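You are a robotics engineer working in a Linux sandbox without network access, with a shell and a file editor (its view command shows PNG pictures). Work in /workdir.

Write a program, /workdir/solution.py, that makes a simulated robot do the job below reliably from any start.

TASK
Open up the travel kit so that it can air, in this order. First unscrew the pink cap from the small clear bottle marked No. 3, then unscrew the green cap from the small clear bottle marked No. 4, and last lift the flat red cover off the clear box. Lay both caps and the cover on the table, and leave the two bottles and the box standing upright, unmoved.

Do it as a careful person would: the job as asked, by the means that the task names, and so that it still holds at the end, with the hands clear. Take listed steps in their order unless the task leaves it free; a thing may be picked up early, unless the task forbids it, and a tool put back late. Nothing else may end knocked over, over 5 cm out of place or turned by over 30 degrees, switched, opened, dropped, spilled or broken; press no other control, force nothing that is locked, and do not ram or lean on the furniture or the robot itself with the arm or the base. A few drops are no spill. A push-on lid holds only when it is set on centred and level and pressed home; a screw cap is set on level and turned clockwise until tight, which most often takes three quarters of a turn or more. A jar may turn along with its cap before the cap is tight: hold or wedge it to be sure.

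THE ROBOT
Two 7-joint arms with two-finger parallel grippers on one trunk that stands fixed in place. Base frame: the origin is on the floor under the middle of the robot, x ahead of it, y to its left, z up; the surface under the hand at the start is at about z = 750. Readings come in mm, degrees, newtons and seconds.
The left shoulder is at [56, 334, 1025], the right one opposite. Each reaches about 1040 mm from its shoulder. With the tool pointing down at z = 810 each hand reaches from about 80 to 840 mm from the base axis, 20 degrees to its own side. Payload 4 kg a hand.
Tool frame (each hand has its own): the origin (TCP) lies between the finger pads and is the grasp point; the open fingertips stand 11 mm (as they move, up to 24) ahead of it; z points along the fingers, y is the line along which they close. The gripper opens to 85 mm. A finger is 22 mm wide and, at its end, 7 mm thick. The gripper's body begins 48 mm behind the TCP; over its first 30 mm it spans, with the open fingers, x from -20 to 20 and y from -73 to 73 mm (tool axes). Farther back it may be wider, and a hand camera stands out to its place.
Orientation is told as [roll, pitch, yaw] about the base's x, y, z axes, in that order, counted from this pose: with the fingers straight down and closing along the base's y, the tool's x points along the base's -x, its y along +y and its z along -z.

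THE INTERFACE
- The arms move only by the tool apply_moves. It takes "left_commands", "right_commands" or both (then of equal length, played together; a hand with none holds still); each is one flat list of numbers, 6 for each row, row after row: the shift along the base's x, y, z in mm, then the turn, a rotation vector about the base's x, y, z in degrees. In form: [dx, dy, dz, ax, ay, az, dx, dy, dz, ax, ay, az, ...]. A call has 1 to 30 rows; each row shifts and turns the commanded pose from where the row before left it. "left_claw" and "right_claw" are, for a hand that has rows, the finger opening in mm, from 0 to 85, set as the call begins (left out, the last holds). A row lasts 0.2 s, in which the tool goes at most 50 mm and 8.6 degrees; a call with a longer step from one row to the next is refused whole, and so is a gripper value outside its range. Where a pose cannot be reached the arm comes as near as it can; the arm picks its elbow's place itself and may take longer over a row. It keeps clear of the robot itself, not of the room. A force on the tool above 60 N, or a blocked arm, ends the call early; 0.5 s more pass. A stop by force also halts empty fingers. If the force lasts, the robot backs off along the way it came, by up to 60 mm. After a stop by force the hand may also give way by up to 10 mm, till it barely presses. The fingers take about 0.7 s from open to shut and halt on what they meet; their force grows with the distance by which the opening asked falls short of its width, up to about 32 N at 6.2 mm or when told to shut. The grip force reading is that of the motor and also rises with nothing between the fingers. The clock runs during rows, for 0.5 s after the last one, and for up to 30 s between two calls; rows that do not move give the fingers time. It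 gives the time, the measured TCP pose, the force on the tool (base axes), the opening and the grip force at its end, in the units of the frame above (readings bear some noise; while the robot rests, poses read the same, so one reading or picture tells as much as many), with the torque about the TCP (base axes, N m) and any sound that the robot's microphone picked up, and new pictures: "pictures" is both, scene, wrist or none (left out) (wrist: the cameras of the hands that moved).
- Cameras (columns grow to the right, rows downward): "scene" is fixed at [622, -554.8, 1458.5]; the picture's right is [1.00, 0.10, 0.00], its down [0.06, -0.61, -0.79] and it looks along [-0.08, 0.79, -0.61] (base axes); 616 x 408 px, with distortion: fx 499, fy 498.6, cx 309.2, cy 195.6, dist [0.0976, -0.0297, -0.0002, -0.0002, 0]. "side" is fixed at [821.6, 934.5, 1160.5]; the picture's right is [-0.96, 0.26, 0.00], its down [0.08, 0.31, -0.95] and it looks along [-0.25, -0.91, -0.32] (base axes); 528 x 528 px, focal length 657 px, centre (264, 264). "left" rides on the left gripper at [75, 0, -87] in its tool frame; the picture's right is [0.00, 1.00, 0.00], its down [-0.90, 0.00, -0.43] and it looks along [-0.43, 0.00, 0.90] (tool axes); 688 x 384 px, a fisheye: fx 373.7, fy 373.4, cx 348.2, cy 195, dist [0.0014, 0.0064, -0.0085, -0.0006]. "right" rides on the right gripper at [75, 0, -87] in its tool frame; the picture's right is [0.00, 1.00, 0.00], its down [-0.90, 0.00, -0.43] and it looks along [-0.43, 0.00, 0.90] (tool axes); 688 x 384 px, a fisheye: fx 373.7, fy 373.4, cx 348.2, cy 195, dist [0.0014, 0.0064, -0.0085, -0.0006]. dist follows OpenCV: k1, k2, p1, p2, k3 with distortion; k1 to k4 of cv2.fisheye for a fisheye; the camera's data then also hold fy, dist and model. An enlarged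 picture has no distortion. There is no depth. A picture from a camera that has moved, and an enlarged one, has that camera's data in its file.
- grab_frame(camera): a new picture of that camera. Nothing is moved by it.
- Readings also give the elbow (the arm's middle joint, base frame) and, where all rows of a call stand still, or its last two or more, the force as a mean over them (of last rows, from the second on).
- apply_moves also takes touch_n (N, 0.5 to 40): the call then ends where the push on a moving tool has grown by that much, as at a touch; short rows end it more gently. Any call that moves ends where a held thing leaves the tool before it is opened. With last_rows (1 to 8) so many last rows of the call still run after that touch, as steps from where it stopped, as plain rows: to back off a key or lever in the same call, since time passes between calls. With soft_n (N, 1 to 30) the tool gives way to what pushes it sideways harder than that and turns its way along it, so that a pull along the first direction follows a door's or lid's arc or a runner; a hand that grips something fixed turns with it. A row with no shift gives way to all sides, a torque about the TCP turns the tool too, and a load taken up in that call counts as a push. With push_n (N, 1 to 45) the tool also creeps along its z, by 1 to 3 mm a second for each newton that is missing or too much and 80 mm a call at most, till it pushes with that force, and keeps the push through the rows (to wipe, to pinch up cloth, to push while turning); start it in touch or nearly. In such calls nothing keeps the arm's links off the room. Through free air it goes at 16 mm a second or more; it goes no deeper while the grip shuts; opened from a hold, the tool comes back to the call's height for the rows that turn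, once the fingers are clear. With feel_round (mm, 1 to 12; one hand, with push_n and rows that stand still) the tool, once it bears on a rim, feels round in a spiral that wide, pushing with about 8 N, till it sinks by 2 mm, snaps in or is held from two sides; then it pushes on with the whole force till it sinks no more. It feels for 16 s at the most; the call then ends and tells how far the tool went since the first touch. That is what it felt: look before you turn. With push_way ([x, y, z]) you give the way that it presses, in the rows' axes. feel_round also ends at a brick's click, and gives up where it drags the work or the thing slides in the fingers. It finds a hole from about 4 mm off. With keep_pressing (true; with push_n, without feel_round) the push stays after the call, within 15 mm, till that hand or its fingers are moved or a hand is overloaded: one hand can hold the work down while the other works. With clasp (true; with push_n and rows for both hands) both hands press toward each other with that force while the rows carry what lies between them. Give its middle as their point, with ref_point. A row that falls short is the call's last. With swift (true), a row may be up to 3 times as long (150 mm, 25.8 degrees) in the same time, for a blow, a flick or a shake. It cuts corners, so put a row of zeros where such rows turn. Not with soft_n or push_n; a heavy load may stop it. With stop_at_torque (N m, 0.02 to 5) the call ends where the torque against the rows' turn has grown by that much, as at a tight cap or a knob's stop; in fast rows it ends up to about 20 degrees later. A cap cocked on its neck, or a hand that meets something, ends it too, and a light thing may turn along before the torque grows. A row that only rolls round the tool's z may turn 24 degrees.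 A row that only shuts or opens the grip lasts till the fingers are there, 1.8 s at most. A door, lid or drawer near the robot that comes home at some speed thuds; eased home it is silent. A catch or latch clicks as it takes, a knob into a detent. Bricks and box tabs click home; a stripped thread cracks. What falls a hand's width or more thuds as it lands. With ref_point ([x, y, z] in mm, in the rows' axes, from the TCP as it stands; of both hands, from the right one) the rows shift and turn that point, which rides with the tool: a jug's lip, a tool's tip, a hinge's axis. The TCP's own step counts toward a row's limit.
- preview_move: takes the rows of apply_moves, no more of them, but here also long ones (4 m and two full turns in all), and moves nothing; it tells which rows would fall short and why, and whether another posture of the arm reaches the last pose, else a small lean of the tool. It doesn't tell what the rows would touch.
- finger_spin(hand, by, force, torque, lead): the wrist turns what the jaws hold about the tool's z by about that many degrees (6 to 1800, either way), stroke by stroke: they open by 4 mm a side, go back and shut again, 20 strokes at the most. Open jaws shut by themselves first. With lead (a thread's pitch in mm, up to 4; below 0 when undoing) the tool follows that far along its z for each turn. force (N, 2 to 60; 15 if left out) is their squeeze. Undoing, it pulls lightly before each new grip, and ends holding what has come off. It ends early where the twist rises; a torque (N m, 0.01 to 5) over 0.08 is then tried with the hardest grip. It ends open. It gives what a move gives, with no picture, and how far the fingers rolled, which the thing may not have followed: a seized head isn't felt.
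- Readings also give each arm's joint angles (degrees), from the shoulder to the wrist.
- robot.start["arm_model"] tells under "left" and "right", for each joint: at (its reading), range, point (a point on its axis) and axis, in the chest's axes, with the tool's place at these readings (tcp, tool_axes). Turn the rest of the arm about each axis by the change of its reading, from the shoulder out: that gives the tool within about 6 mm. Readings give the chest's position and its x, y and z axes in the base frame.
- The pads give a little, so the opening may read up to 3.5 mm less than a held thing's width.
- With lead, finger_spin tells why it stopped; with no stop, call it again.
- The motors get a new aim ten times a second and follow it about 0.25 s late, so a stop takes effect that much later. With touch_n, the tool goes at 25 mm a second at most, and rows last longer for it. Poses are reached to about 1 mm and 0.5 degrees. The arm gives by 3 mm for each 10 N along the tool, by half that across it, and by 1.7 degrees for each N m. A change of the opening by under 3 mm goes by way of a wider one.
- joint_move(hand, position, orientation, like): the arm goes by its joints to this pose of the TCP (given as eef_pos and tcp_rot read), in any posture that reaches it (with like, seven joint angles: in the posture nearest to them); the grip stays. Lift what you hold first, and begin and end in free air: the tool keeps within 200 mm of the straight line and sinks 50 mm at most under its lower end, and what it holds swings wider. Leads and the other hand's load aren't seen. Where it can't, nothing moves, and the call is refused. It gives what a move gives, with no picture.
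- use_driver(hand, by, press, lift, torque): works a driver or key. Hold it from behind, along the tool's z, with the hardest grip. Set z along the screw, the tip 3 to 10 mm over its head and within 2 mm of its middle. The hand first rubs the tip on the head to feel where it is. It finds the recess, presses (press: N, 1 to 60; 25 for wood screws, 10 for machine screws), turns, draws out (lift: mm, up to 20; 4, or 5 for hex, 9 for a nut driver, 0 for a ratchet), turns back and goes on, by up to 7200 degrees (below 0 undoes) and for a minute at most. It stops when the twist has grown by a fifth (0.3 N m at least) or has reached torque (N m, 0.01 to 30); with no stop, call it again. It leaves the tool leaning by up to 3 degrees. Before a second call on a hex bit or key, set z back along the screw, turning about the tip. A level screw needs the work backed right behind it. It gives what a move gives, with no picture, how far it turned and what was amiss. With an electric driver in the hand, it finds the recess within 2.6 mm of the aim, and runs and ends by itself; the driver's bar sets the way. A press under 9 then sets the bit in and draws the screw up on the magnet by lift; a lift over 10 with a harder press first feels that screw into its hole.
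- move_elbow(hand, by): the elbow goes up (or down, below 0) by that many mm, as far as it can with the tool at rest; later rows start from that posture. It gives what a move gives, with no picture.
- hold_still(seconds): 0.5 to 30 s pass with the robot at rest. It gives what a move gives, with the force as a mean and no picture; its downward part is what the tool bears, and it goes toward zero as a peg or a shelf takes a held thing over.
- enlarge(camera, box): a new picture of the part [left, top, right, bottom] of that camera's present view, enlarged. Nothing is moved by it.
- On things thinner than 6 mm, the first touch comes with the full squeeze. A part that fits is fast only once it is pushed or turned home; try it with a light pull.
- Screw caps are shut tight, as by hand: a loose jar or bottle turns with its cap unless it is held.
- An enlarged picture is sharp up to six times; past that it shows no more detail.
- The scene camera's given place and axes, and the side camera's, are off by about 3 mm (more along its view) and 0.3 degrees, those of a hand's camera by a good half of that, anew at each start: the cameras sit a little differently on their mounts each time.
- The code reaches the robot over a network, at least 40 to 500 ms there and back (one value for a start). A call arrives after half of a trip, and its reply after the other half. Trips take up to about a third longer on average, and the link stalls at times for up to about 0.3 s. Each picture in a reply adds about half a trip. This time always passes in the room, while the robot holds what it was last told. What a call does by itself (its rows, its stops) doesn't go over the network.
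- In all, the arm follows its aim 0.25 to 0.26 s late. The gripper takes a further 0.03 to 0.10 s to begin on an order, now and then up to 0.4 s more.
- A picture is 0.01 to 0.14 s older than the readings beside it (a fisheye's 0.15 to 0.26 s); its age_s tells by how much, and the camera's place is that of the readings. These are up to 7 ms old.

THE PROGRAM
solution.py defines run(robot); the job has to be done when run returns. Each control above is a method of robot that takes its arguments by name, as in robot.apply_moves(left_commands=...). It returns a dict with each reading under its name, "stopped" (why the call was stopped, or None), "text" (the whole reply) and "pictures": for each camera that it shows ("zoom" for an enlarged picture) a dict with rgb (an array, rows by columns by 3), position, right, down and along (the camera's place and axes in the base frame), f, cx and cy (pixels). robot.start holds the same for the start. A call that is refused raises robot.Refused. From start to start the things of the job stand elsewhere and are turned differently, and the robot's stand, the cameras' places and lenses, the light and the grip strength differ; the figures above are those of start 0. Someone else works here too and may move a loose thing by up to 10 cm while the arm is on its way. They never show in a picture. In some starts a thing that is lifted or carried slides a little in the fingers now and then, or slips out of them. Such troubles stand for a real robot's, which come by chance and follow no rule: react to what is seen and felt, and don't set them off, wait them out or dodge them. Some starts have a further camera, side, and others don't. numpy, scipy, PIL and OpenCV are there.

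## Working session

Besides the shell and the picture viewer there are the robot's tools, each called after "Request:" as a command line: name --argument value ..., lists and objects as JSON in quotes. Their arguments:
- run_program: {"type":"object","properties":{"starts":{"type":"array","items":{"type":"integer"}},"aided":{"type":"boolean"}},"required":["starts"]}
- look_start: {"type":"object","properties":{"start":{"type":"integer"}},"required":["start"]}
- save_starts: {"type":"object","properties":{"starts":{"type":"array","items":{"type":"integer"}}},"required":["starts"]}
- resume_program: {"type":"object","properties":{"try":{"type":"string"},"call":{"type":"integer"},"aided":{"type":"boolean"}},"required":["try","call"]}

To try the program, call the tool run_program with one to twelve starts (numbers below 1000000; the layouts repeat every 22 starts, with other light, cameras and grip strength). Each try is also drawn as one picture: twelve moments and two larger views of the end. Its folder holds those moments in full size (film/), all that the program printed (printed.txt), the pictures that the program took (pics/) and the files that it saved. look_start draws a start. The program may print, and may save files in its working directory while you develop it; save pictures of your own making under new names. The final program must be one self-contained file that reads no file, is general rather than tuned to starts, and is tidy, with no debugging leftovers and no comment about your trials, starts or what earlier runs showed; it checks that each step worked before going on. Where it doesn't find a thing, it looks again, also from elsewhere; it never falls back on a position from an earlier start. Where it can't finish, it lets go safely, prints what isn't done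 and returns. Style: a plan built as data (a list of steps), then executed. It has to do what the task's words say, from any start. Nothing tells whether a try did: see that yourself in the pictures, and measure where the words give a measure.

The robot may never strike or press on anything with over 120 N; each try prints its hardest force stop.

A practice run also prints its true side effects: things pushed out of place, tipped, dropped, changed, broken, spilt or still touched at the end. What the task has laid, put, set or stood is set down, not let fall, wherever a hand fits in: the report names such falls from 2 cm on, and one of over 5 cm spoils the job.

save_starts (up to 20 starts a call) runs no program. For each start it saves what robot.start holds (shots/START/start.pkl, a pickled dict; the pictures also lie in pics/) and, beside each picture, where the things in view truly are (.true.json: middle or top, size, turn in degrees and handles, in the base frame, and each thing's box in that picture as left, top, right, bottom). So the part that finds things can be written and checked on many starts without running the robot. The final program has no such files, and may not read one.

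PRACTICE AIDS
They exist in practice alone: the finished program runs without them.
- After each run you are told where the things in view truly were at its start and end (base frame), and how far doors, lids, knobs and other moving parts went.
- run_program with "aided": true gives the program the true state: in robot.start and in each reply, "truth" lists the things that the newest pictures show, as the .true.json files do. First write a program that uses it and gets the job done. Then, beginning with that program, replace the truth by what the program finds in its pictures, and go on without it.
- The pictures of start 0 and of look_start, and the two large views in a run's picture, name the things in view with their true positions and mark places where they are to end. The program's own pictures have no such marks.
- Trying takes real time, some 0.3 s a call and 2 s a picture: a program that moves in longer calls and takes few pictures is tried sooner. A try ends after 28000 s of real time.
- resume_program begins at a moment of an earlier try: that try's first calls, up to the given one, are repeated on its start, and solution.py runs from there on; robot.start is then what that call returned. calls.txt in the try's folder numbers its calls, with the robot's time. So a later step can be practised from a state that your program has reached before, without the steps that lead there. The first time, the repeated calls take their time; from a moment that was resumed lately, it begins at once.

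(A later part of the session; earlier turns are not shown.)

```bash
cd /workdir; ls; cat mk.sh; cat p_head.py p_see.py
```

```text
__pycache__
brief.sh
clean.py
dev.py
e2.py
e3.py
e4.py
e5.py
e6.py
e7.py
ev.sh
kin.py
last.sh
m0.png
m1.png
mk.sh
mont.py
p_head.py
p_job.py
p_log.py
p_move.py
p_plan.py
p_see.py
pics
runs
shots
solution.py
start0
t1.py
t2.py
t3.py
t4.py
t5.py
t6.py
t6b.py
t7.py
t8.py
tab.py
x1.py
#!/bin/bash
cd /workdir; cat p_head.py p_see.py p_move.py p_plan.py p_job.py > clean.py
if [ "$1" = clean ]; then cp clean.py solution.py; else cat clean.py p_log.py > solution.py; fi
python3 -m py_compile solution.py && wc -l clean.py
"""Open the travel kit: unscrew the pink cap, then the green cap, then lift the cover off the box.

One hand holds each bottle or the box on the table while the other takes the top off and lays it down.
Lengths are in mm, angles in degrees, forces in newtons, all in the robot's base frame;
heights count from the table top.
"""
from collections import namedtuple
from itertools import product

import cv2
import numpy as np
from scipy.optimize import least_squares
from scipy.spatial.transform import Rotation

TABLE = 750.0
UP = np.array([0.0, 0.0, 1.0])
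SIDE = {"left": 1, "right": -1}
SHOULDER = (60.0, 330.0, 1025.0)
WRIST_REACH = 720.0
HAND_LENGTH = 309.5
STANDOFF = 95.0
SAFE_HEIGHT = 220.0
REST_JOINTS = [0, 15, 0, 90, 0, 40, 0]
FINGERS_DOWN = np.diag([-1.0, 1.0, -1.0])


# ---------------------------------------------------------------- geometry

def turn(axis, angle):
    return Rotation.from_euler(axis, angle, degrees=True).as_matrix()


def heading(azimuth):
    return turn("z", azimuth)[:, 0]


def direction(vector):
    return np.degrees(np.arctan2(vector[1], vector[0]))


def distance(one, other):
    return np.linalg.norm(one.xy - other.xy)


def wrap(angle):
    return (angle + 180) % 360 - 180


def point(xy, height=0.0):
    return np.array([xy[0], xy[1], TABLE + height])


def outline(length, width, radius, height):
    """Points round a level rectangle with rounded corners."""
    a = np.radians(np.arange(5, 360, 10))
    c, s = np.cos(a), np.sin(a)
    return np.c_[np.sign(c) * (length / 2 - radius) + radius * c,
                 np.sign(s) * (width / 2 - radius) + radius * s,
                 np.full(len(a), height)]


# ---------------------------------------------------------------- seeing

Look = namedtuple("Look", "shape is_round hue saturation value")
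Seen = namedtuple("Seen", "xy yaw height score", defaults=(0.0, 0.0, 0.0))

CAP_SHAPE = np.vstack([outline(26, 26, 13, -11), outline(26, 26, 13, 10), outline(23, 23, 11.5, 11.2)])
COVER_SHAPE = np.vstack([outline(170, 98, 27, -8.5), outline(170, 98, 27, 3), outline(160, 88, 22, 8.5)])
LOOKS = {
    "pink": Look(CAP_SHAPE, True, (-50, 13), (0.18, 0.66), 0.28),
    "green": Look(CAP_SHAPE, True, (76, 165), (0.27, 1.0), 0.10),
    "cover": Look(COVER_SHAPE, False, (-25, 17), (0.25, 1.0), 0.13),
}
WOOD = Look(None, None, (21, 46), (0.45, 1.0), 0.15)
NORMALS = np.array([heading(a)[:2] for a in range(0, 360, 4)])


class View:
    """One picture with its camera."""

    def __init__(self, picture):
        self.origin = np.array(picture["position"], float)
        self.axes = np.array([picture["right"], picture["down"], picture["along"]], float)
        self.matrix = np.array([[picture["f"], 0, picture["cx"] - 0.5],
                                [0, picture.get("fy", picture["f"]), picture["cy"] - 0.5],
                                [0, 0, 1.0]])
        self.dist = np.array(picture.get("dist", np.zeros(4)), float)
        self.lens = cv2.fisheye if picture.get("model") == "fisheye" else cv2
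        rgb = cv2.GaussianBlur(np.asarray(picture["rgb"], np.float32) / 255, (0, 0), 0.6)
        hue, self.saturation, self.value = cv2.split(cv2.cvtColor(rgb, cv2.COLOR_RGB2HSV))
        self.hue = (hue + 90) % 360 - 90
        self.size = np.array(hue.shape[::-1])
        self.masks = {}

    def pixels(self, points):
        """Where these points show, and which of them are in the picture."""
        local = (points - self.origin) @ self.axes.T
        ahead = local[:, 2] > 0.4 * np.linalg.norm(local, axis=1)
        local[~ahead] = UP
        uv = self.lens.projectPoints(local[:, None], np.zeros(3), np.zeros(3), self.matrix, self.dist)[0][:, 0]
        return uv, ahead & np.all((uv > -0.5) & (uv < self.size - 0.5), axis=1)

    def rays(self, uv):
        flat = self.lens.undistortPoints(np.array(uv, float)[:, None], self.matrix, self.dist)[:, 0]
        return np.c_[flat, np.ones(len(flat))] @ self.axes

    def meet(self, rays, z):
        """Where these lines of sight meet the level plane at z."""
        return self.origin[:2] + rays[:, :2] * ((z - self.origin[2]) / rays[:, 2:])

    def mask(self, look):
        if look.hue not in self.masks:
            on = ((self.hue > look.hue[0]) & (self.hue < look.hue[1]) & (self.value > look.value)
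                  & (self.saturation > look.saturation[0]) & (self.saturation <= look.saturation[1]))
            self.masks[look.hue] = cv2.morphologyEx(on.astype(np.uint8), cv2.MORPH_OPEN, np.ones((3, 3), np.uint8))
        return self.masks[look.hue]

    def match(self, look, xy, yaw, height):
        """How well (0 to 1) the thing's colour fills its outline there, and nothing round it."""
        uv, shown = self.pixels(look.shape @ turn("z", yaw).T + point(xy, height))
        if shown.mean() < 0.4:
            return 0.0
        inside = np.zeros(self.hue.shape, np.uint8)
        cv2.fillConvexPoly(inside, cv2.convexHull(np.int32(uv * 16)), 1, shift=4)
        reach = 2 * int(1 + 0.15 * np.sqrt(inside.sum())) + 1
        round_it = cv2.dilate(inside, np.ones((reach, reach), np.uint8))
        mask = self.mask(look)
        return float((mask & inside).sum() / max(1, ((mask & round_it) | inside).sum()))

    def find(self, look, height):
        """Fit the thing's outline, its middle at this height, to each patch of its colour."""
        z = TABLE + height
        span = np.ptp(look.shape[:, 1])
        found = []
        for contour in cv2.findContours(self.mask(look), cv2.RETR_EXTERNAL, cv2.CHAIN_APPROX_NONE)[0]:
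            uv = contour[:, 0]
            rays = self.rays(uv)
            if len(uv) < 16 or rays[:, 2].max() > -0.1:
                continue
            edge = self.meet(rays, z)
            middle, sides, yaw = cv2.minAreaRect(np.float32(edge))
            if not (0.6 * span < min(sides) < 2 * span and in_reach(middle)):
                continue
            edge = edge[np.all((uv > 1) & (uv < self.size - 2), axis=1)]
            if len(edge) < 16:
                continue
            edge = edge[::1 + len(edge) // 200]
            turns = [0.0] if look.is_round else [yaw, yaw + 90]
            fits = [least_squares(self.misfit, [*middle, t, 0.0], args=(look, edge, z), loss="cauchy",
                                  f_scale=span / 40, max_nfev=40) for t in turns]
            x, y, yaw, _ = min(fits, key=lambda fit: fit.cost).x
            yaw = 0.0 if look.is_round else (yaw + 90) % 180 - 90
            found.append(Seen(np.array([x, y]), yaw, height, self.match(look, (x, y), yaw, height)))
        return found

    def misfit(self, guess, look, edge, z):
        """Distances of edge points from the thing's outline as it falls on the plane at z."""
        x, y, yaw, swell = guess
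        yaw = 0.0 if look.is_round else yaw
        shadow = self.meet(look.shape @ turn("z", yaw).T + [x, y, z] - self.origin, z)
        normals = NORMALS @ turn("z", yaw)[:2, :2].T
        outside = (edge @ normals.T - (shadow @ normals.T).max(axis=0)).max(axis=1)
        return np.r_[outside - swell, [0.3 * swell] * (len(edge) // 2)]

    def shows_wood(self, points):
        uv, shown = self.pixels(points)
        u, v = np.where(shown[:, None], np.round(uv), 0).astype(int).T
        return shown & (self.mask(WOOD)[v, u] > 0)


def in_reach(xy):
    return xy[0] > 150 and np.hypot(xy[0] - 60, abs(xy[1]) - 330) < 980


def best_find(views, name, heights, fits):
    """Of the finds that pass the test `fits`, the one that all these views support best, or None."""
    look = LOOKS[name]
    finds = [seen for view, height in product(views, heights) for seen in view.find(look, height)
             if seen.score > 0.55 and fits(seen)]
    return max(finds, default=None, key=lambda seen: sum(view.match(look, *seen[:3]) ** 2 for view in views))
```

```bash
cd /workdir; cat p_move.py p_plan.py
```

```text
# ---------------------------------------------------------------- moving

class Trouble(Exception):
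    """A step could not be done."""


class Pose(namedtuple("Pose", "x y height azimuth tilt back", defaults=(0.0, 0.0))):
    """A hand that points at a spot over the table from `back` mm away, with its camera on top.

    It leans by `tilt` from straight down toward `azimuth`; its fingers close on a level line.
    """

    def frame(self):
        axes = turn("z", self.azimuth) @ turn("y", -self.tilt) @ np.diag([1.0, -1.0, -1.0])
        return point(self, self.height) - self.back * axes[:, 2], axes

    def but(self, up=0.0, **fields):
        return self._replace(**{"height": self.height + up, **fields})

    def over(self, xy):
        return self._replace(x=xy[0], y=xy[1])

    @property
    def xy(self):
        return np.array(self[:2])

    @property
    def across(self):
        return heading(self.azimuth + 90)[:2]


def between(start, end, legs):
    return [Pose(*pose) for pose in np.linspace(start, end, legs + 1)[1:]]


class Arm:
    """One arm: its commanded pose, its readings and its moves."""

    def __init__(self, link, name):
        self.link, self.name, self.side = link, name, SIDE[name]
        self.shoulder = np.array([SHOULDER[0], SHOULDER[1] * self.side, SHOULDER[2]])
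        self.rest = Pose(620, SHOULDER[1] * self.side, 290, 0, 35)
        self.pose = self.rest.but(azimuth=-180 * self.side)
        self.opening = self.width
        self.camera_offset = 0.0
        self.sync()

    def read(self, what):
        return self.link.reading[f"{self.name}_{what}"]

    @property
    def width(self):
        return self.read("width")

    @property
    def holds(self):
        return self.width > self.opening + 4

    def sync(self):
        """Take the measured pose as the commanded one."""
        axes = Rotation.from_euler("xyz", self.read("tcp_rot"), degrees=True).as_matrix() @ FINGERS_DOWN
        self.sent = np.array(self.read("eef_pos")), axes
        azimuth = np.degrees(np.arctan2(axes[0, 1], -axes[1, 1]))
        tilt = np.degrees(np.arctan2(axes[2, 0], -axes[2, 2]))
        x, y, z = self.sent[0] + self.pose.back * axes[:, 2]
        self.pose = Pose(x, y, z - TABLE, self.pose.azimuth + wrap(azimuth - self.pose.azimuth), tilt, self.pose.back)

    def look(self):
        view, = self.link.views(self.name)
        view.origin += self.camera_offset * view.axes[0]
        return [view]

    def reaches(self, *poses):
        wrists = [pose.but(back=pose.back + HAND_LENGTH).frame()[0] for pose in poses]
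        return np.linalg.norm(wrists - self.shoulder, axis=1).max() < WRIST_REACH

    def bearing(self, xy):
        return direction(xy - self.shoulder[:2])

    def rows(self, poses, step):
        rows, last, (place, axes) = [], self.pose, self.sent
        for pose in poses:
            for via in between(last, pose, 1 + int(np.hypot(pose.azimuth - last.azimuth, pose.tilt - last.tilt) / 8)):
                next_place, next_axes = via.frame()
                row = np.r_[next_place - place, Rotation.from_matrix(next_axes @ axes.T).as_rotvec(degrees=True)]
                count = 1 + int(max(np.linalg.norm(row[:3]) / step, np.linalg.norm(row[3:]) / 8.4))
                rows += [row / count] * count
                place, axes = next_place, next_axes
            last = pose
        return rows

    def send(self, rows, **options):
        reply = self.link.call("apply_moves", **{f"{self.name}_commands": np.ravel(rows).tolist()}, **options)
        return not reply["stopped"]

    def grip(self, opening):
        self.opening = opening
        self.send([np.zeros(6)], **{f"{self.name}_claw": opening})
        return self.width

    def try_move(self, *poses, step=40, **options):
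        """Go through these poses, `step` mm a row. Tells whether the hand got there."""
        rows = self.rows(poses, step)
        whole = all(self.send(rows[i:i + 30], **options) for i in range(0, len(rows), 30))
        self.pose, self.sent = poses[-1], poses[-1].frame()
        if whole and np.linalg.norm(self.sent[0] - self.read("eef_pos")) < 7:
            return True
        for arm in self.link.arms:
            arm.sync()
        return False

    def move(self, *poses, **options):
        if not self.try_move(*poses, **options):
            raise Trouble(f"the {self.name} hand fell short: {self.link.reading['stopped'] or 'out of reach'}")

    def lower(self, depth, force=2.0):
        """Go down slowly, by `depth` at most. Tells whether the hand or its load met something."""
        return not self.try_move(self.pose.but(up=-depth), step=1.2, touch_n=force)

    def set_down(self, depth, opening):
        met = self.lower(depth)
        if not self.holds:
            raise Trouble(f"the {self.name} hand lost its load")
        if not met:
            raise Trouble(f"the {self.name} hand did not meet the table")
        self.grip(opening)

    def withdraw(self):
        """Back the open hand out along its fingers, rise and go to rest."""
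        if self.sent[0][2] < TABLE + SAFE_HEIGHT - 10:
            if self.pose.tilt > 20:
                self.try_move(self.pose.but(back=max(self.pose.back, STANDOFF)), step=15)
            else:
                self.try_move(self.pose.but(up=40), step=15)
            self.try_move(self.pose.but(up=TABLE + SAFE_HEIGHT - self.sent[0][2]))
        if self.pose != self.rest and not self.go_to_rest():
            self.try_move(self.rest)
            self.go_to_rest()

    def go_to_rest(self):
        """Go by the joints, so that the elbow is up and no joint is left near its limit."""
        place, axes = self.rest.frame()
        angles = Rotation.from_matrix(axes @ FINGERS_DOWN).as_euler("xyz", degrees=True)
        try:
            reply = self.link.call("joint_move", hand=self.name, position=place.tolist(),
                                   orientation=angles.tolist(), like=REST_JOINTS)
        except self.link.robot.Refused:
            return False
        self.pose = self.rest
        for arm in self.link.arms if reply["stopped"] else [self]:
            arm.sync()
        if not reply["stopped"]:
            self.pose = self.rest
        return not reply["stopped"]


class Link:
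    """The robot with its latest readings."""

    def __init__(self, robot):
        self.robot, self.reading = robot, robot.start
        self.arms = [Arm(self, name) for name in SIDE]

    def call(self, control, **arguments):
        self.reading = getattr(self.robot, control)(**arguments)
        return self.reading

    def views(self, *cameras):
        """New pictures of these cameras, or of all."""
        return [View(self.robot.grab_frame(camera=camera)["pictures"][camera])
                for camera in cameras or self.robot.start["pictures"]]


# ---------------------------------------------------------------- choosing poses

Body = namedtuple("Body", "xy yaw stretch radius top")
Station = namedtuple("Station", "holder worker home hold stroke")

TOP_HEIGHT = {"pink": 73.5, "green": 73.5, "cover": 59.5}
LAID_HEIGHT = {"pink": 12.0, "green": 12.0, "cover": 18.0}
BOTTLE_WIDTHS, CAP_WIDTHS, RIM_WIDTHS = (29, 38), (21, 30), (8, 16)
THREAD_TURN = 375
THREAD_PITCH = 3.0
BOTTLE_HOLD = Pose(0, 0, 32, 0, 70, 11)
CAP_GRIP = Pose(0, 0, 79, 0, 60, 14)
CAP_FOOT = 65.0
HAND_BALLS = np.array([(0, 25, 5, 20), (0, -25, 5, 20), (0, 48, -45, 26), (0, -48, -45, 26), (0, 0, -85, 40),
                       (-38, 0, -98, 28), (68, 0, -95, 28), (58, 24, -145, 34), (58, -24, -145, 34),
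                       *[(0, 0, -z, 48) for z in range(135, 320, 45)]], float)


def body(name, seen, laid=False):
    """The room that a thing takes up: its bottle or box, or the top alone where it was laid."""
    if name == "cover":
        return Body(seen.xy, seen.yaw, 42, 52, 28 if laid else 68)
    return Body(seen.xy, 0.0, 0, 17, 26 if laid else 85)


def cover_room(seen, bodies):
    """The gap between a cover at this place and the bodies."""
    cover = body("cover", seen)
    spine = cover.xy + np.outer(np.linspace(-1, 1, 7), cover.stretch * heading(cover.yaw)[:2])
    return room(spine, bodies) - cover.radius


def balls(*poses):
    """Balls (x, y, z, radius) that enclose the hand in these poses."""
    frames = [pose.frame() for pose in poses]
    return np.vstack([np.c_[place + HAND_BALLS[:, :3] @ axes.T, HAND_BALLS[:, 3]] for place, axes in frames])


def room(points, bodies):
    """The least distance of these points (x, y) or balls from the bodies."""
    points = np.atleast_2d(points)
    least = np.inf
    for thing in bodies:
        along, aside = ((points[:, :2] - thing.xy) @ turn("z", thing.yaw)[:2, :2]).T
        gaps = np.hypot(np.maximum(abs(along) - thing.stretch, 0), aside) - thing.radius
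        if points.shape[1] == 4:
            gaps = np.hypot(np.maximum(gaps, 0), np.maximum(points[:, 2] - TABLE - thing.top, 0)) - points[:, 3]
        least = min(least, gaps.min())
    return least


def hand_gap(some, others):
    return (np.linalg.norm(some[:, None, :3] - others[:, :3], axis=2) - some[:, 3:] - others[:, 3]).min()


def bottle_station(holder, worker, xy, bodies):
    """How to hold the bottle and over which azimuths to turn its cap.

    The bottle stays in its place if both hands reach it there; else it is held as little nearer as will do.
    """
    for shift, veer in product(range(0, 280, 20), (0, -25, 25)):
        spot = xy - shift * heading(worker.bearing(xy) + veer)[:2]
        turns = [CAP_GRIP.over(spot).but(azimuth=a) for a in range(-120, 121, 2)]
        turns = [t for t in turns if worker.reaches(t, t.but(up=35)) and room(balls(t.but(up=15)), bodies) > 0]
        stations = []
        for azimuth in np.arange(30, 92, 3) * worker.side:
            home = BOTTLE_HOLD.over(xy).but(azimuth=azimuth)
            poses = [home, home.over(spot), home.but(back=STANDOFF)]
            stroke = [t.azimuth for t in turns if 80 <= (t.azimuth - azimuth) * holder.side <= 124]
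            if stroke and holder.reaches(*poses, home.but(up=110, back=STANDOFF)) and room(balls(*poses), bodies) > 8:
                stations.append(Station(holder, worker, home, home.over(spot), (stroke[0], stroke[-1])))
        best = max(stations, default=None, key=lambda s: min(np.ptp(s.stroke), 42)
                   - 0.3 * abs(np.mean(s.stroke) - worker.bearing(spot)))
        if best and np.ptp(best.stroke) >= 22:
            return best
    raise Trouble("no way to get both hands to the bottle")


def box_hold(seen):
    """The open fingers pass round the box's near end, under the cover."""
    return Pose(*(seen.xy - 45 * heading(seen.yaw)[:2]), 16, seen.yaw, 60, 13)


def rim_grip(seen, side, height):
    """One finger in the cover's shallow recess, the other outside its long edge."""
    return Pose(*(seen.xy + turn("z", seen.yaw)[:2, :2] @ [-35, 43 * side]), height, seen.yaw)
```

```bash
cd /workdir; cat p_job.py; cat p_log.py; cat ev.sh brief.sh
```

```text
# ---------------------------------------------------------------- the job

LOOKOUTS = [(500, 170, 15), (680, 170, 45), (600, 480, 35)]


class Job:
    def __init__(self, robot):
        self.link = Link(robot)
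        self.arms = self.link.arms
        self.overview = [View(picture) for picture in robot.start["pictures"].values()]
        self.closed = ["cover", "pink", "green"]
        self.seen = {}
        self.laid = {}
        self.turned = {"pink": 0, "green": 0}
        self.station = None

    # Finding things

    def bodies(self, but=None):
        return ([body(name, seen) for name, seen in self.seen.items() if name != but]
                + [body(name, seen, laid=True) for name, seen in self.laid.items() if name != but])

    def bare_share(self, xy, shape):
        """The share of this shape on the table that has been seen as bare table top."""
        points = shape + point(xy)
        return np.any([view.shows_wood(points) for view in self.overview], axis=0).mean()

    def spot(self, name, views, within=140):
        """Look for a top on its bottle or box, near where it was last seen."""
        last, others = self.seen.get(name), self.bodies(but=name)
        seen = best_find(views, name, [TOP_HEIGHT[name]],
                         lambda s: room(s.xy, others) > 5 and (not last or distance(s, last) < within))
        if seen:
            self.seen[name] = seen
        return seen

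    def search(self, what, finder):
        """Apply `finder` to all cameras, taking the hands elsewhere for as long as it finds nothing."""
        if found := finder(self.link.views()):
            return found
        for (x, y, tilt), arm in product(LOOKOUTS, self.arms):
            if not arm.holds:
                arm.try_move(arm.rest.but(x=x, y=y * arm.side, tilt=tilt))
                found = finder(self.link.views())
                arm.withdraw()
                if found:
                    return found
        raise Trouble(f"nothing {what} is to be seen")

    def survey(self, _):
        for arm in self.arms:
            arm.withdraw()
        self.overview += self.link.views()
        for name in self.closed:
            if not self.spot(name, self.overview):
                self.search(name, lambda views: self.spot(name, views))

    def locate(self, name):
        """Find this top afresh, and take note of the others, which may have been moved too."""
        return self.search(name, lambda views: {n: self.spot(n, views) for n in self.closed}[name])

    def locate_loose(self, name):
        """Find a top that has come off: on the table, or fallen back on its bottle or box."""
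        below, last = self.seen[name], self.laid.get(name, self.seen[name])
        on_top = 75 if name == "cover" else 15
        covers = [body("cover", self.seen["cover"])] * (name != "cover" and "cover" in self.closed)

        def fits(seen):
            if seen.height == TOP_HEIGHT[name]:
                return distance(seen, below) < on_top
            return distance(seen, last) < 350 and room(seen.xy, covers) > 0

        return self.search(name, lambda views: best_find(views, name, [LAID_HEIGHT[name], TOP_HEIGHT[name]], fits))

    # Holding a bottle or the box

    def close_in(self, arm, name, grip, backs):
        """Bring the open hand to grip(seen), looking at each stop. False if the thing is not where it was.

        The look from above tells the distance best; the low looks only mend the aim sideways.
        """
        stops = [(110, backs[0], 40), (0, backs[0], 25), *[(0, back, 10) for back in backs[1:]]]
        for up, back, step in stops:
            before = self.seen[name]
            guard = {"touch_n": 4} if step < 20 else {}
            if not arm.try_move(grip(before).but(up=up, back=back), step=step, **guard):
                return False
            seen = self.spot(name, arm.look())
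            if not seen or distance(seen, before) > 15:
                return False
            if not up:
                across = arm.pose.across
                self.seen[name] = seen._replace(xy=before.xy + across * (across @ (seen.xy - before.xy)))
        arm.sync()
        return arm.try_move(grip(self.seen[name]), step=5, touch_n=4)

    def take_hold(self, name, choose, backs, opening, closing, widths):
        for _ in range(4):
            holder, worker, grip = choose(self.locate(name))
            holder.grip(opening)
            if self.close_in(holder, name, grip, backs):
                if widths[0] < holder.grip(closing) < widths[1]:
                    return holder, worker, holder.pose
                holder.grip(opening)
            holder.withdraw()
        raise Trouble("no firm hold")

    def hold_bottle(self, name):
        def choose(seen):
            holder, worker = self.arms if seen.xy[1] > 0 else self.arms[::-1]
            self.station = bottle_station(holder, worker, seen.xy, self.bodies(but=name))
            return holder, worker, lambda now: self.station.home.over(now.xy)

        holder, _, home = self.take_hold(name, choose, (STANDOFF, 50, 15), 75, 0, BOTTLE_WIDTHS)
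        if seen := self.spot(name, holder.look(), within=10):
            holder.camera_offset += home.across @ (seen.xy - holder.read("eef_pos")[:2])
        shift = self.station.hold.xy - self.station.home.xy
        self.station = self.station._replace(home=home, hold=home.over(home.xy + shift))
        self.carry_bottle(self.station.hold)

    def carry_bottle(self, goal):
        holder = self.station.holder
        for _ in range(4):
            if distance(goal, holder.pose) < 6:
                return
            holder.try_move(holder.pose.but(up=4), goal.but(up=4), step=8)
            self.reseat_bottle(goal.over(holder.pose.xy))
        raise Trouble("the bottle does not come along")

    def reseat_bottle(self, pose):
        """Let the bottle stand by itself for a moment, in case it has slid in the fingers."""
        holder = self.station.holder
        if holder.holds:
            holder.try_move(pose, step=1.2, touch_n=2)
        holder.grip(55)
        holder.move(pose, step=5)
        if not BOTTLE_WIDTHS[0] < holder.grip(0) < BOTTLE_WIDTHS[1]:
            raise Trouble("the bottle is not between the fingers")

    def hold_box(self, name):
        def choose(seen):
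            holder, worker = self.arms if seen.xy[1] < 0 else self.arms[::-1]
            return holder, worker, box_hold

        if name in self.closed:
            holder, worker, hold = self.take_hold(name, choose, (STANDOFF + 15, 65), 85, 70, (74, 82))
            self.station = Station(holder, worker, hold, hold, None)

    def release(self, _):
        holder, _, home, hold, _ = self.station
        if holder.holds and home != hold:
            self.carry_bottle(home)
        holder.grip(85)
        holder.withdraw()

    # Caps

    def reach_cap(self, name):
        """The holder's fingers centre the bottle one way, the worker's camera tells the other."""
        holder, worker, _, hold, stroke = self.station
        grip = CAP_GRIP.over(hold.xy).but(azimuth=np.mean(stroke))
        worker.grip(40)
        for up, back, step in [(80, STANDOFF, 40), (0, 55, 20)]:
            worker.move(grip.but(up=up, back=back), step=step)
            if seen := best_find(worker.look(), name, [TOP_HEIGHT[name]], lambda s: distance(s, hold) < 20):
                grip = grip.over(np.linalg.solve([hold.across, grip.across],
                                                 [hold.across @ holder.pose.xy, grip.across @ seen.xy]))
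        worker.sync()
        worker.move(grip, step=8, touch_n=5)

    def unscrew(self, name):
        """Turn the cap anticlockwise stroke by stroke, till a light pull lifts it."""
        holder, worker, _, hold, (first, last) = self.station
        start = worker.pose.but(azimuth=first)
        end = start.but(up=THREAD_PITCH * (last - first) / 360, azimuth=last)
        for _ in range(900 // (last - first)):
            worker.move(start)
            if not CAP_WIDTHS[0] < worker.grip(0) < CAP_WIDTHS[1] or not holder.holds:
                raise Trouble("the fingers lost the cap or its bottle")
            upset = not worker.try_move(end)
            self.turned[name] += last - first
            if self.turned[name] >= THREAD_TURN and not upset:
                if worker.try_move(end.but(up=36), step=2.5, touch_n=3.5) and worker.holds and holder.holds:
                    self.closed.remove(name)
                    return
                if not worker.holds:
                    self.closed.remove(name)
                    raise Trouble("the cap slipped out of the fingers")
                worker.try_move(end, step=2, touch_n=3)
                upset = True
            worker.grip(38)
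            if upset:
                worker.move(end, step=5)
                self.reseat_bottle(hold)
        raise Trouble("the cap does not come off")

    def lay_cap(self, name):
        holder, worker, home, hold, _ = self.station
        clear = worker.pose.over(worker.pose.xy - 55 * heading(worker.pose.azimuth)[:2])
        own = [body(name, Seen(xy)) for xy in np.linspace(home.xy, hold.xy, 5)]
        others, held = self.bodies(but=name), balls(hold)

        def merit(pose):
            way = balls(*between(clear, pose.but(height=clear.height), 4), pose, pose.but(back=STANDOFF))
            return (3 * min(room(way, others + own), hand_gap(way, held), 20) + 2 * min(room(pose.xy, own), 55)
                    + 0.5 * min(room(pose.xy, others), 170) + 150 * self.bare_share(pose.xy, outline(60, 60, 30, 0))
                    - 0.1 * distance(pose, clear))

        places = [hold.xy - far * heading(worker.bearing(hold.xy) + veer)[:2]
                  for far, veer in product(range(80, 230, 35), range(-80, 81, 16))]
        poses = [CAP_GRIP.over(xy).but(up=-CAP_FOOT, azimuth=worker.bearing(xy) + veer)
                 for xy, veer in product(places, (0, -20, 20))]
        down = max((pose for pose in poses if worker.reaches(pose)), key=merit)
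        self.laid[name] = Seen(down.xy)
        worker.move(clear, down.but(height=clear.height), down.but(up=17), step=20)
        worker.set_down(28, 50)
        worker.withdraw()

    # The cover

    def lift_cover(self, name):
        worker = self.station.worker
        seen = self.laid.pop(name, self.seen[name])
        worker.grip(30)
        worker.move(rim_grip(seen, worker.side, 190))
        seen = best_find(worker.look(), name, [seen.height], lambda s: distance(s, seen) < 20) or seen
        worker.move(rim_grip(seen, worker.side, seen.height + 42), step=20)
        if not worker.lower(25):
            raise Trouble("the fingers did not meet the cover")
        worker.move(worker.pose.but(up=0.7))
        if not RIM_WIDTHS[0] < worker.grip(0) < RIM_WIDTHS[1]:
            raise Trouble("the fingers missed the cover's rim")
        self.laid[name] = seen
        if name in self.closed:
            self.closed.remove(name)
        worker.move(worker.pose.but(up=6), step=1.5)
        worker.move(worker.pose.but(height=114), step=8)

    def lay_cover(self, name):
        worker, box, seen = self.station.worker, self.seen[name], self.laid[name]
        axes = turn("z", box.yaw)
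        edge = outline(220, 108, 30, 0) @ axes.T
        bodies = self.bodies(but=name) + [body(name, box)]

        def over(xy):
            return worker.pose.over(worker.pose.xy + xy - seen.xy)

        def merit(xy):
            return (3 * min(cover_room(seen._replace(xy=xy), bodies), room(balls(over(xy).but(height=48)), bodies), 25)
                    + 200 * self.bare_share(xy, edge) - 0.1 * np.linalg.norm(xy - seen.xy))

        places = [box.xy + axes[:2, :2] @ [ahead, aside * worker.side]
                  for ahead, aside in product(range(0, 161, 20), range(130, 251, 20))]
        place = max((xy for xy in places if worker.reaches(over(xy))), key=merit)
        self.laid[name] = seen._replace(xy=place)
        worker.move(over(place), over(place).but(height=63), step=20)
        worker.set_down(30, 30)
        worker.withdraw()

    # Checking, and letting go

    def lies_on_table(self, name):
        """Look where this top is now."""
        if name in self.closed:
            return False
        seen = self.laid[name] = self.locate_loose(name)
        if name == "cover":
            return seen.height == LAID_HEIGHT[name] and cover_room(seen, [body(name, self.seen[name])]) > -8
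        if seen.height == TOP_HEIGHT[name]:
            del self.laid[name]
            self.closed.append(name)
        return name in self.laid

    def check_laid(self, name):
        if not self.lies_on_table(name):
            raise Trouble("it does not lie on the table")

    def let_go(self):
        """Set down whatever the hands hold, and take them clear."""
        if self.station:
            worker = self.station.worker
            if worker.holds:
                worker.lower(worker.pose.height)
            worker.grip(40)
            worker.withdraw()
            try:
                self.release(None)
            except Trouble:
                self.station.holder.grip(85)
        for arm in self.arms:
            arm.withdraw()


Task = namedtuple("Task", "thing words steps")

CAP_STEPS = [Job.hold_bottle, Job.reach_cap, Job.unscrew, Job.lay_cap, Job.release, Job.check_laid]
COVER_STEPS = [Job.hold_box, Job.lift_cover, Job.lay_cover, Job.release, Job.check_laid]
PLAN = [
    Task(None, "find the two bottles and the box", [Job.survey]),
    Task("pink", "unscrew the pink cap and lay it on the table", CAP_STEPS),
    Task("green", "unscrew the green cap and lay it on the table", CAP_STEPS),
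    Task("cover", "lift the cover off the box and lay it on the table", COVER_STEPS),
]


def carry_out(job, task, tries=4):
    """Go through the task's steps; after trouble, let go, look how things stand and begin again."""
    for attempt in range(tries):
        try:
            if attempt and task.thing and job.lies_on_table(task.thing):
                return True
            for step in task.steps:
                step(job, task.thing)
            return True
        except (Trouble, job.link.robot.Refused) as trouble:
            print(f"Trouble while trying to {task.words}: {trouble}.")
            job.let_go()
    return False


def run(robot):
    job = Job(robot)
    for index, task in enumerate(PLAN):
        if not carry_out(job, task):
            print("Not done: " + "; ".join(task.words for task in PLAN[index:]) + ".")
            return
    print("Both caps and the cover lie on the table.")


# ================================================================ development logging only
import builtins, sys, traceback
_T = {"truth": [], "n": 0}
def _log(*a):
    with open("log.txt", "a") as f: builtins.print(*a, file=f)
def print(*a):
    builtins.print(*a); _log("PRINT", *a)
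_CMD = {}
def _drift(r, h, kw):
    out = ""
    for k in SIDE:
        p = np.array(r[k + "_eef_pos"])
        if k not in _CMD: continue
        _CMD[k] = _CMD[k] + np.reshape(kw.get(k + "_commands", [0] * 6), (-1, 6))[:, :3].sum(0)
        if r["stopped"] or kw.get("hand") == k: _CMD[k] = p
        out += f" d{k[0]}{(p - _CMD[k]).round(1).tolist()}"
        if k != h: out += f"F{r[k + '_contact_force']}"
    return out
class _Proxy:
    def __init__(s, robot):
        s._r = robot; s.start = robot.start; s.Refused = robot.Refused; s.last = {}; s.box = None
        s.note(robot.start); _CMD.update({k: np.array(robot.start[k + "_eef_pos"]) for k in SIDE})
    def ours(s, t):
        if t["name"] == "travel box": s.box = s.box or t["centre"]
        b = s.box or [520, 0]
        return t["centre"][0] < b[0] + 520
    def note(s, r):
        tr = [t for t in r.get("truth", []) if "centre" in t and t["name"].startswith(("travel", "lid")) and s.ours(t)]
        if not tr: return
        _T["truth"] = tr
        out = []
        for t in tr:
            key = (t["name"], tuple(t["centre"]), t.get("tilt"), None if "cap" in t["name"] else t.get("yaw"))
            old = s.last.setdefault(t["name"], [])
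            k = [o for o in old if np.linalg.norm(np.array(o[1]) - t["centre"]) < 2.5 and abs((o[2] or 0) - (key[2] or 0)) < 2 and (key[3] is None or abs(wrap(o[3] - key[3])) < 2)]
            if not k:
                old[:] = [o for o in old if np.linalg.norm(np.array(o[1]) - t["centre"]) > 130] + [key]
                out.append(f"{t['name'].replace('travel ', '')} {[int(v) for v in t['centre']]} y{t.get('yaw')} t{t.get('tilt')}")
        if out: _log("      TRUTH", "; ".join(out))
    def __getattr__(s, name):
        f = getattr(s._r, name)
        def g(**kw):
            try: r = f(**kw)
            except s.Refused as e:
                _log("  REFUSED", name, str(e)[:300]); raise
            _T["n"] += 1
            if name not in ("grab_frame", "enlarge"):
                h = "left" if "left_commands" in kw or kw.get("hand") == "left" else "right"
                o = "right" if h == "left" else "left"
                ex = {k.replace(h + "_", ""): v for k, v in kw.items() if not k.endswith("commands") and k not in ("position", "orientation", "like")}
                heard = [l for l in r["text"].split("\n") if l.startswith("heard")]
                _log(f"  {_T['n']} t{r['t']} {h[0]} n{len(kw.get(h + '_commands', [])) // 6} {ex or ''} {[round(v) for v in r[h + '_eef_pos']]} {[round(v) for v in r[h + '_tcp_rot']]} F{r[h + '_contact_force']} Tz{r[h + '_ft_torque'][2]} w{r[h + '_width']}/{r[o + '_width']} q{[int(v) for v in r[h + '_joint angles']]}", *heard, _drift(r, h, kw), ("STOP " + r["stopped"][:140]) if r["stopped"] else "")
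            s.note(r)
            return r
        return g
_bf = best_find
def best_find(views, name, height, fits):
    r = _bf(views, name, height, fits)
    err = ""
    if r:
        c = [(np.linalg.norm(r.xy - t["centre"][:2]), t) for t in _T["truth"] if (t["name"] == "lid") == (name == "cover") and "box" not in t["name"]]
        if c:
            t = min(c, key=lambda k: k[0])[1]; err = f"err {(r.xy - t['centre'][:2]).round(1)}"
    _log(f"    SEE {_T['n']} {name} views {len(views)}", r and f"{r.xy.round(1)} at {r.height} yaw {r.yaw:.1f} s {r.score:.2f} {err}")
    return r
_bs = bottle_station
def bottle_station(*a):
    s = _bs(*a); _log("    STATION", s.holder.name, s.home.azimuth, "shift", (s.hold.xy - s.home.xy).round(), s.stroke); return s
def _wrap(step):
    def f(job, *a):
        _log("STEP", step.__name__, *a); return step(job, *a)
    return f
PLAN[:] = [t._replace(steps=[_wrap(s) for s in t.steps]) for t in PLAN]
_lg = Job.let_go
def _let_go(job):
    _log("STEP let_go")
    try:
        p = job.station.worker.sent[0]; c = job.link.robot.start["pictures"]["scene"]; d = p - [0, 0, 40] - c["position"]; z = d @ c["along"]
        u = c["cx"] + c["f"] * d @ c["right"] / z; v = c["cy"] + c["f"] * d @ c["down"] / z; k = c["f"] * 200 / z; H, W = c["rgb"].shape[:2]
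        job.link.robot.enlarge(camera="scene", box=[int(max(0, u - k)), int(max(0, v - k)), int(min(W, u + k)), int(min(H, v + k))])
    except Exception as e: _log("no zoom", e)
    _lg(job)
Job.let_go = _let_go
_run = run
def run(robot):
    try: _run(_Proxy(robot))
    except Exception:
        _log(traceback.format_exc()); raise
#!/bin/bash
# ev.sh N : notable events of run N
for d in /workdir/runs/$1_*; do echo "== $d"; python3 - $d <<'P'
import sys,re
L=open(sys.argv[1]+'/log.txt').read().split('\n'); step=''
for l in L:
    if l.startswith('STEP'): step=l[5:]
    odd=('REFUSED' in l or 'Error' in l or ('SEE' in l and l.endswith('None')) or ('heard' in l and 'pop' not in l) or ('STOP' in l and not ('changed by as' in l and step.startswith(('lay','lift','release','hold_bottle pink')))) or (l.startswith('PRINT') and 'Both' not in l) or (step.startswith(('check','let_go')) and 'SEE' in l))
    if odd: print(' ['+step[:28]+']',re.sub(r' d[lr]\[[^]]*\](F\[[^]]*\])?','',l.strip())[:230])
P
done
#!/bin/bash
# brief.sh run_dir : key lines of a log
sed -E 's/Tz[-0-9.]+ //; s/ d[lr]\[[^]]*\](F\[[^]]*\])?//g; s/stopped in row [0-9]+ \((left|right) hand\): the force on the tool changed by as much.*/touch/' $1/log.txt | cut -c1-${2:-200}
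```

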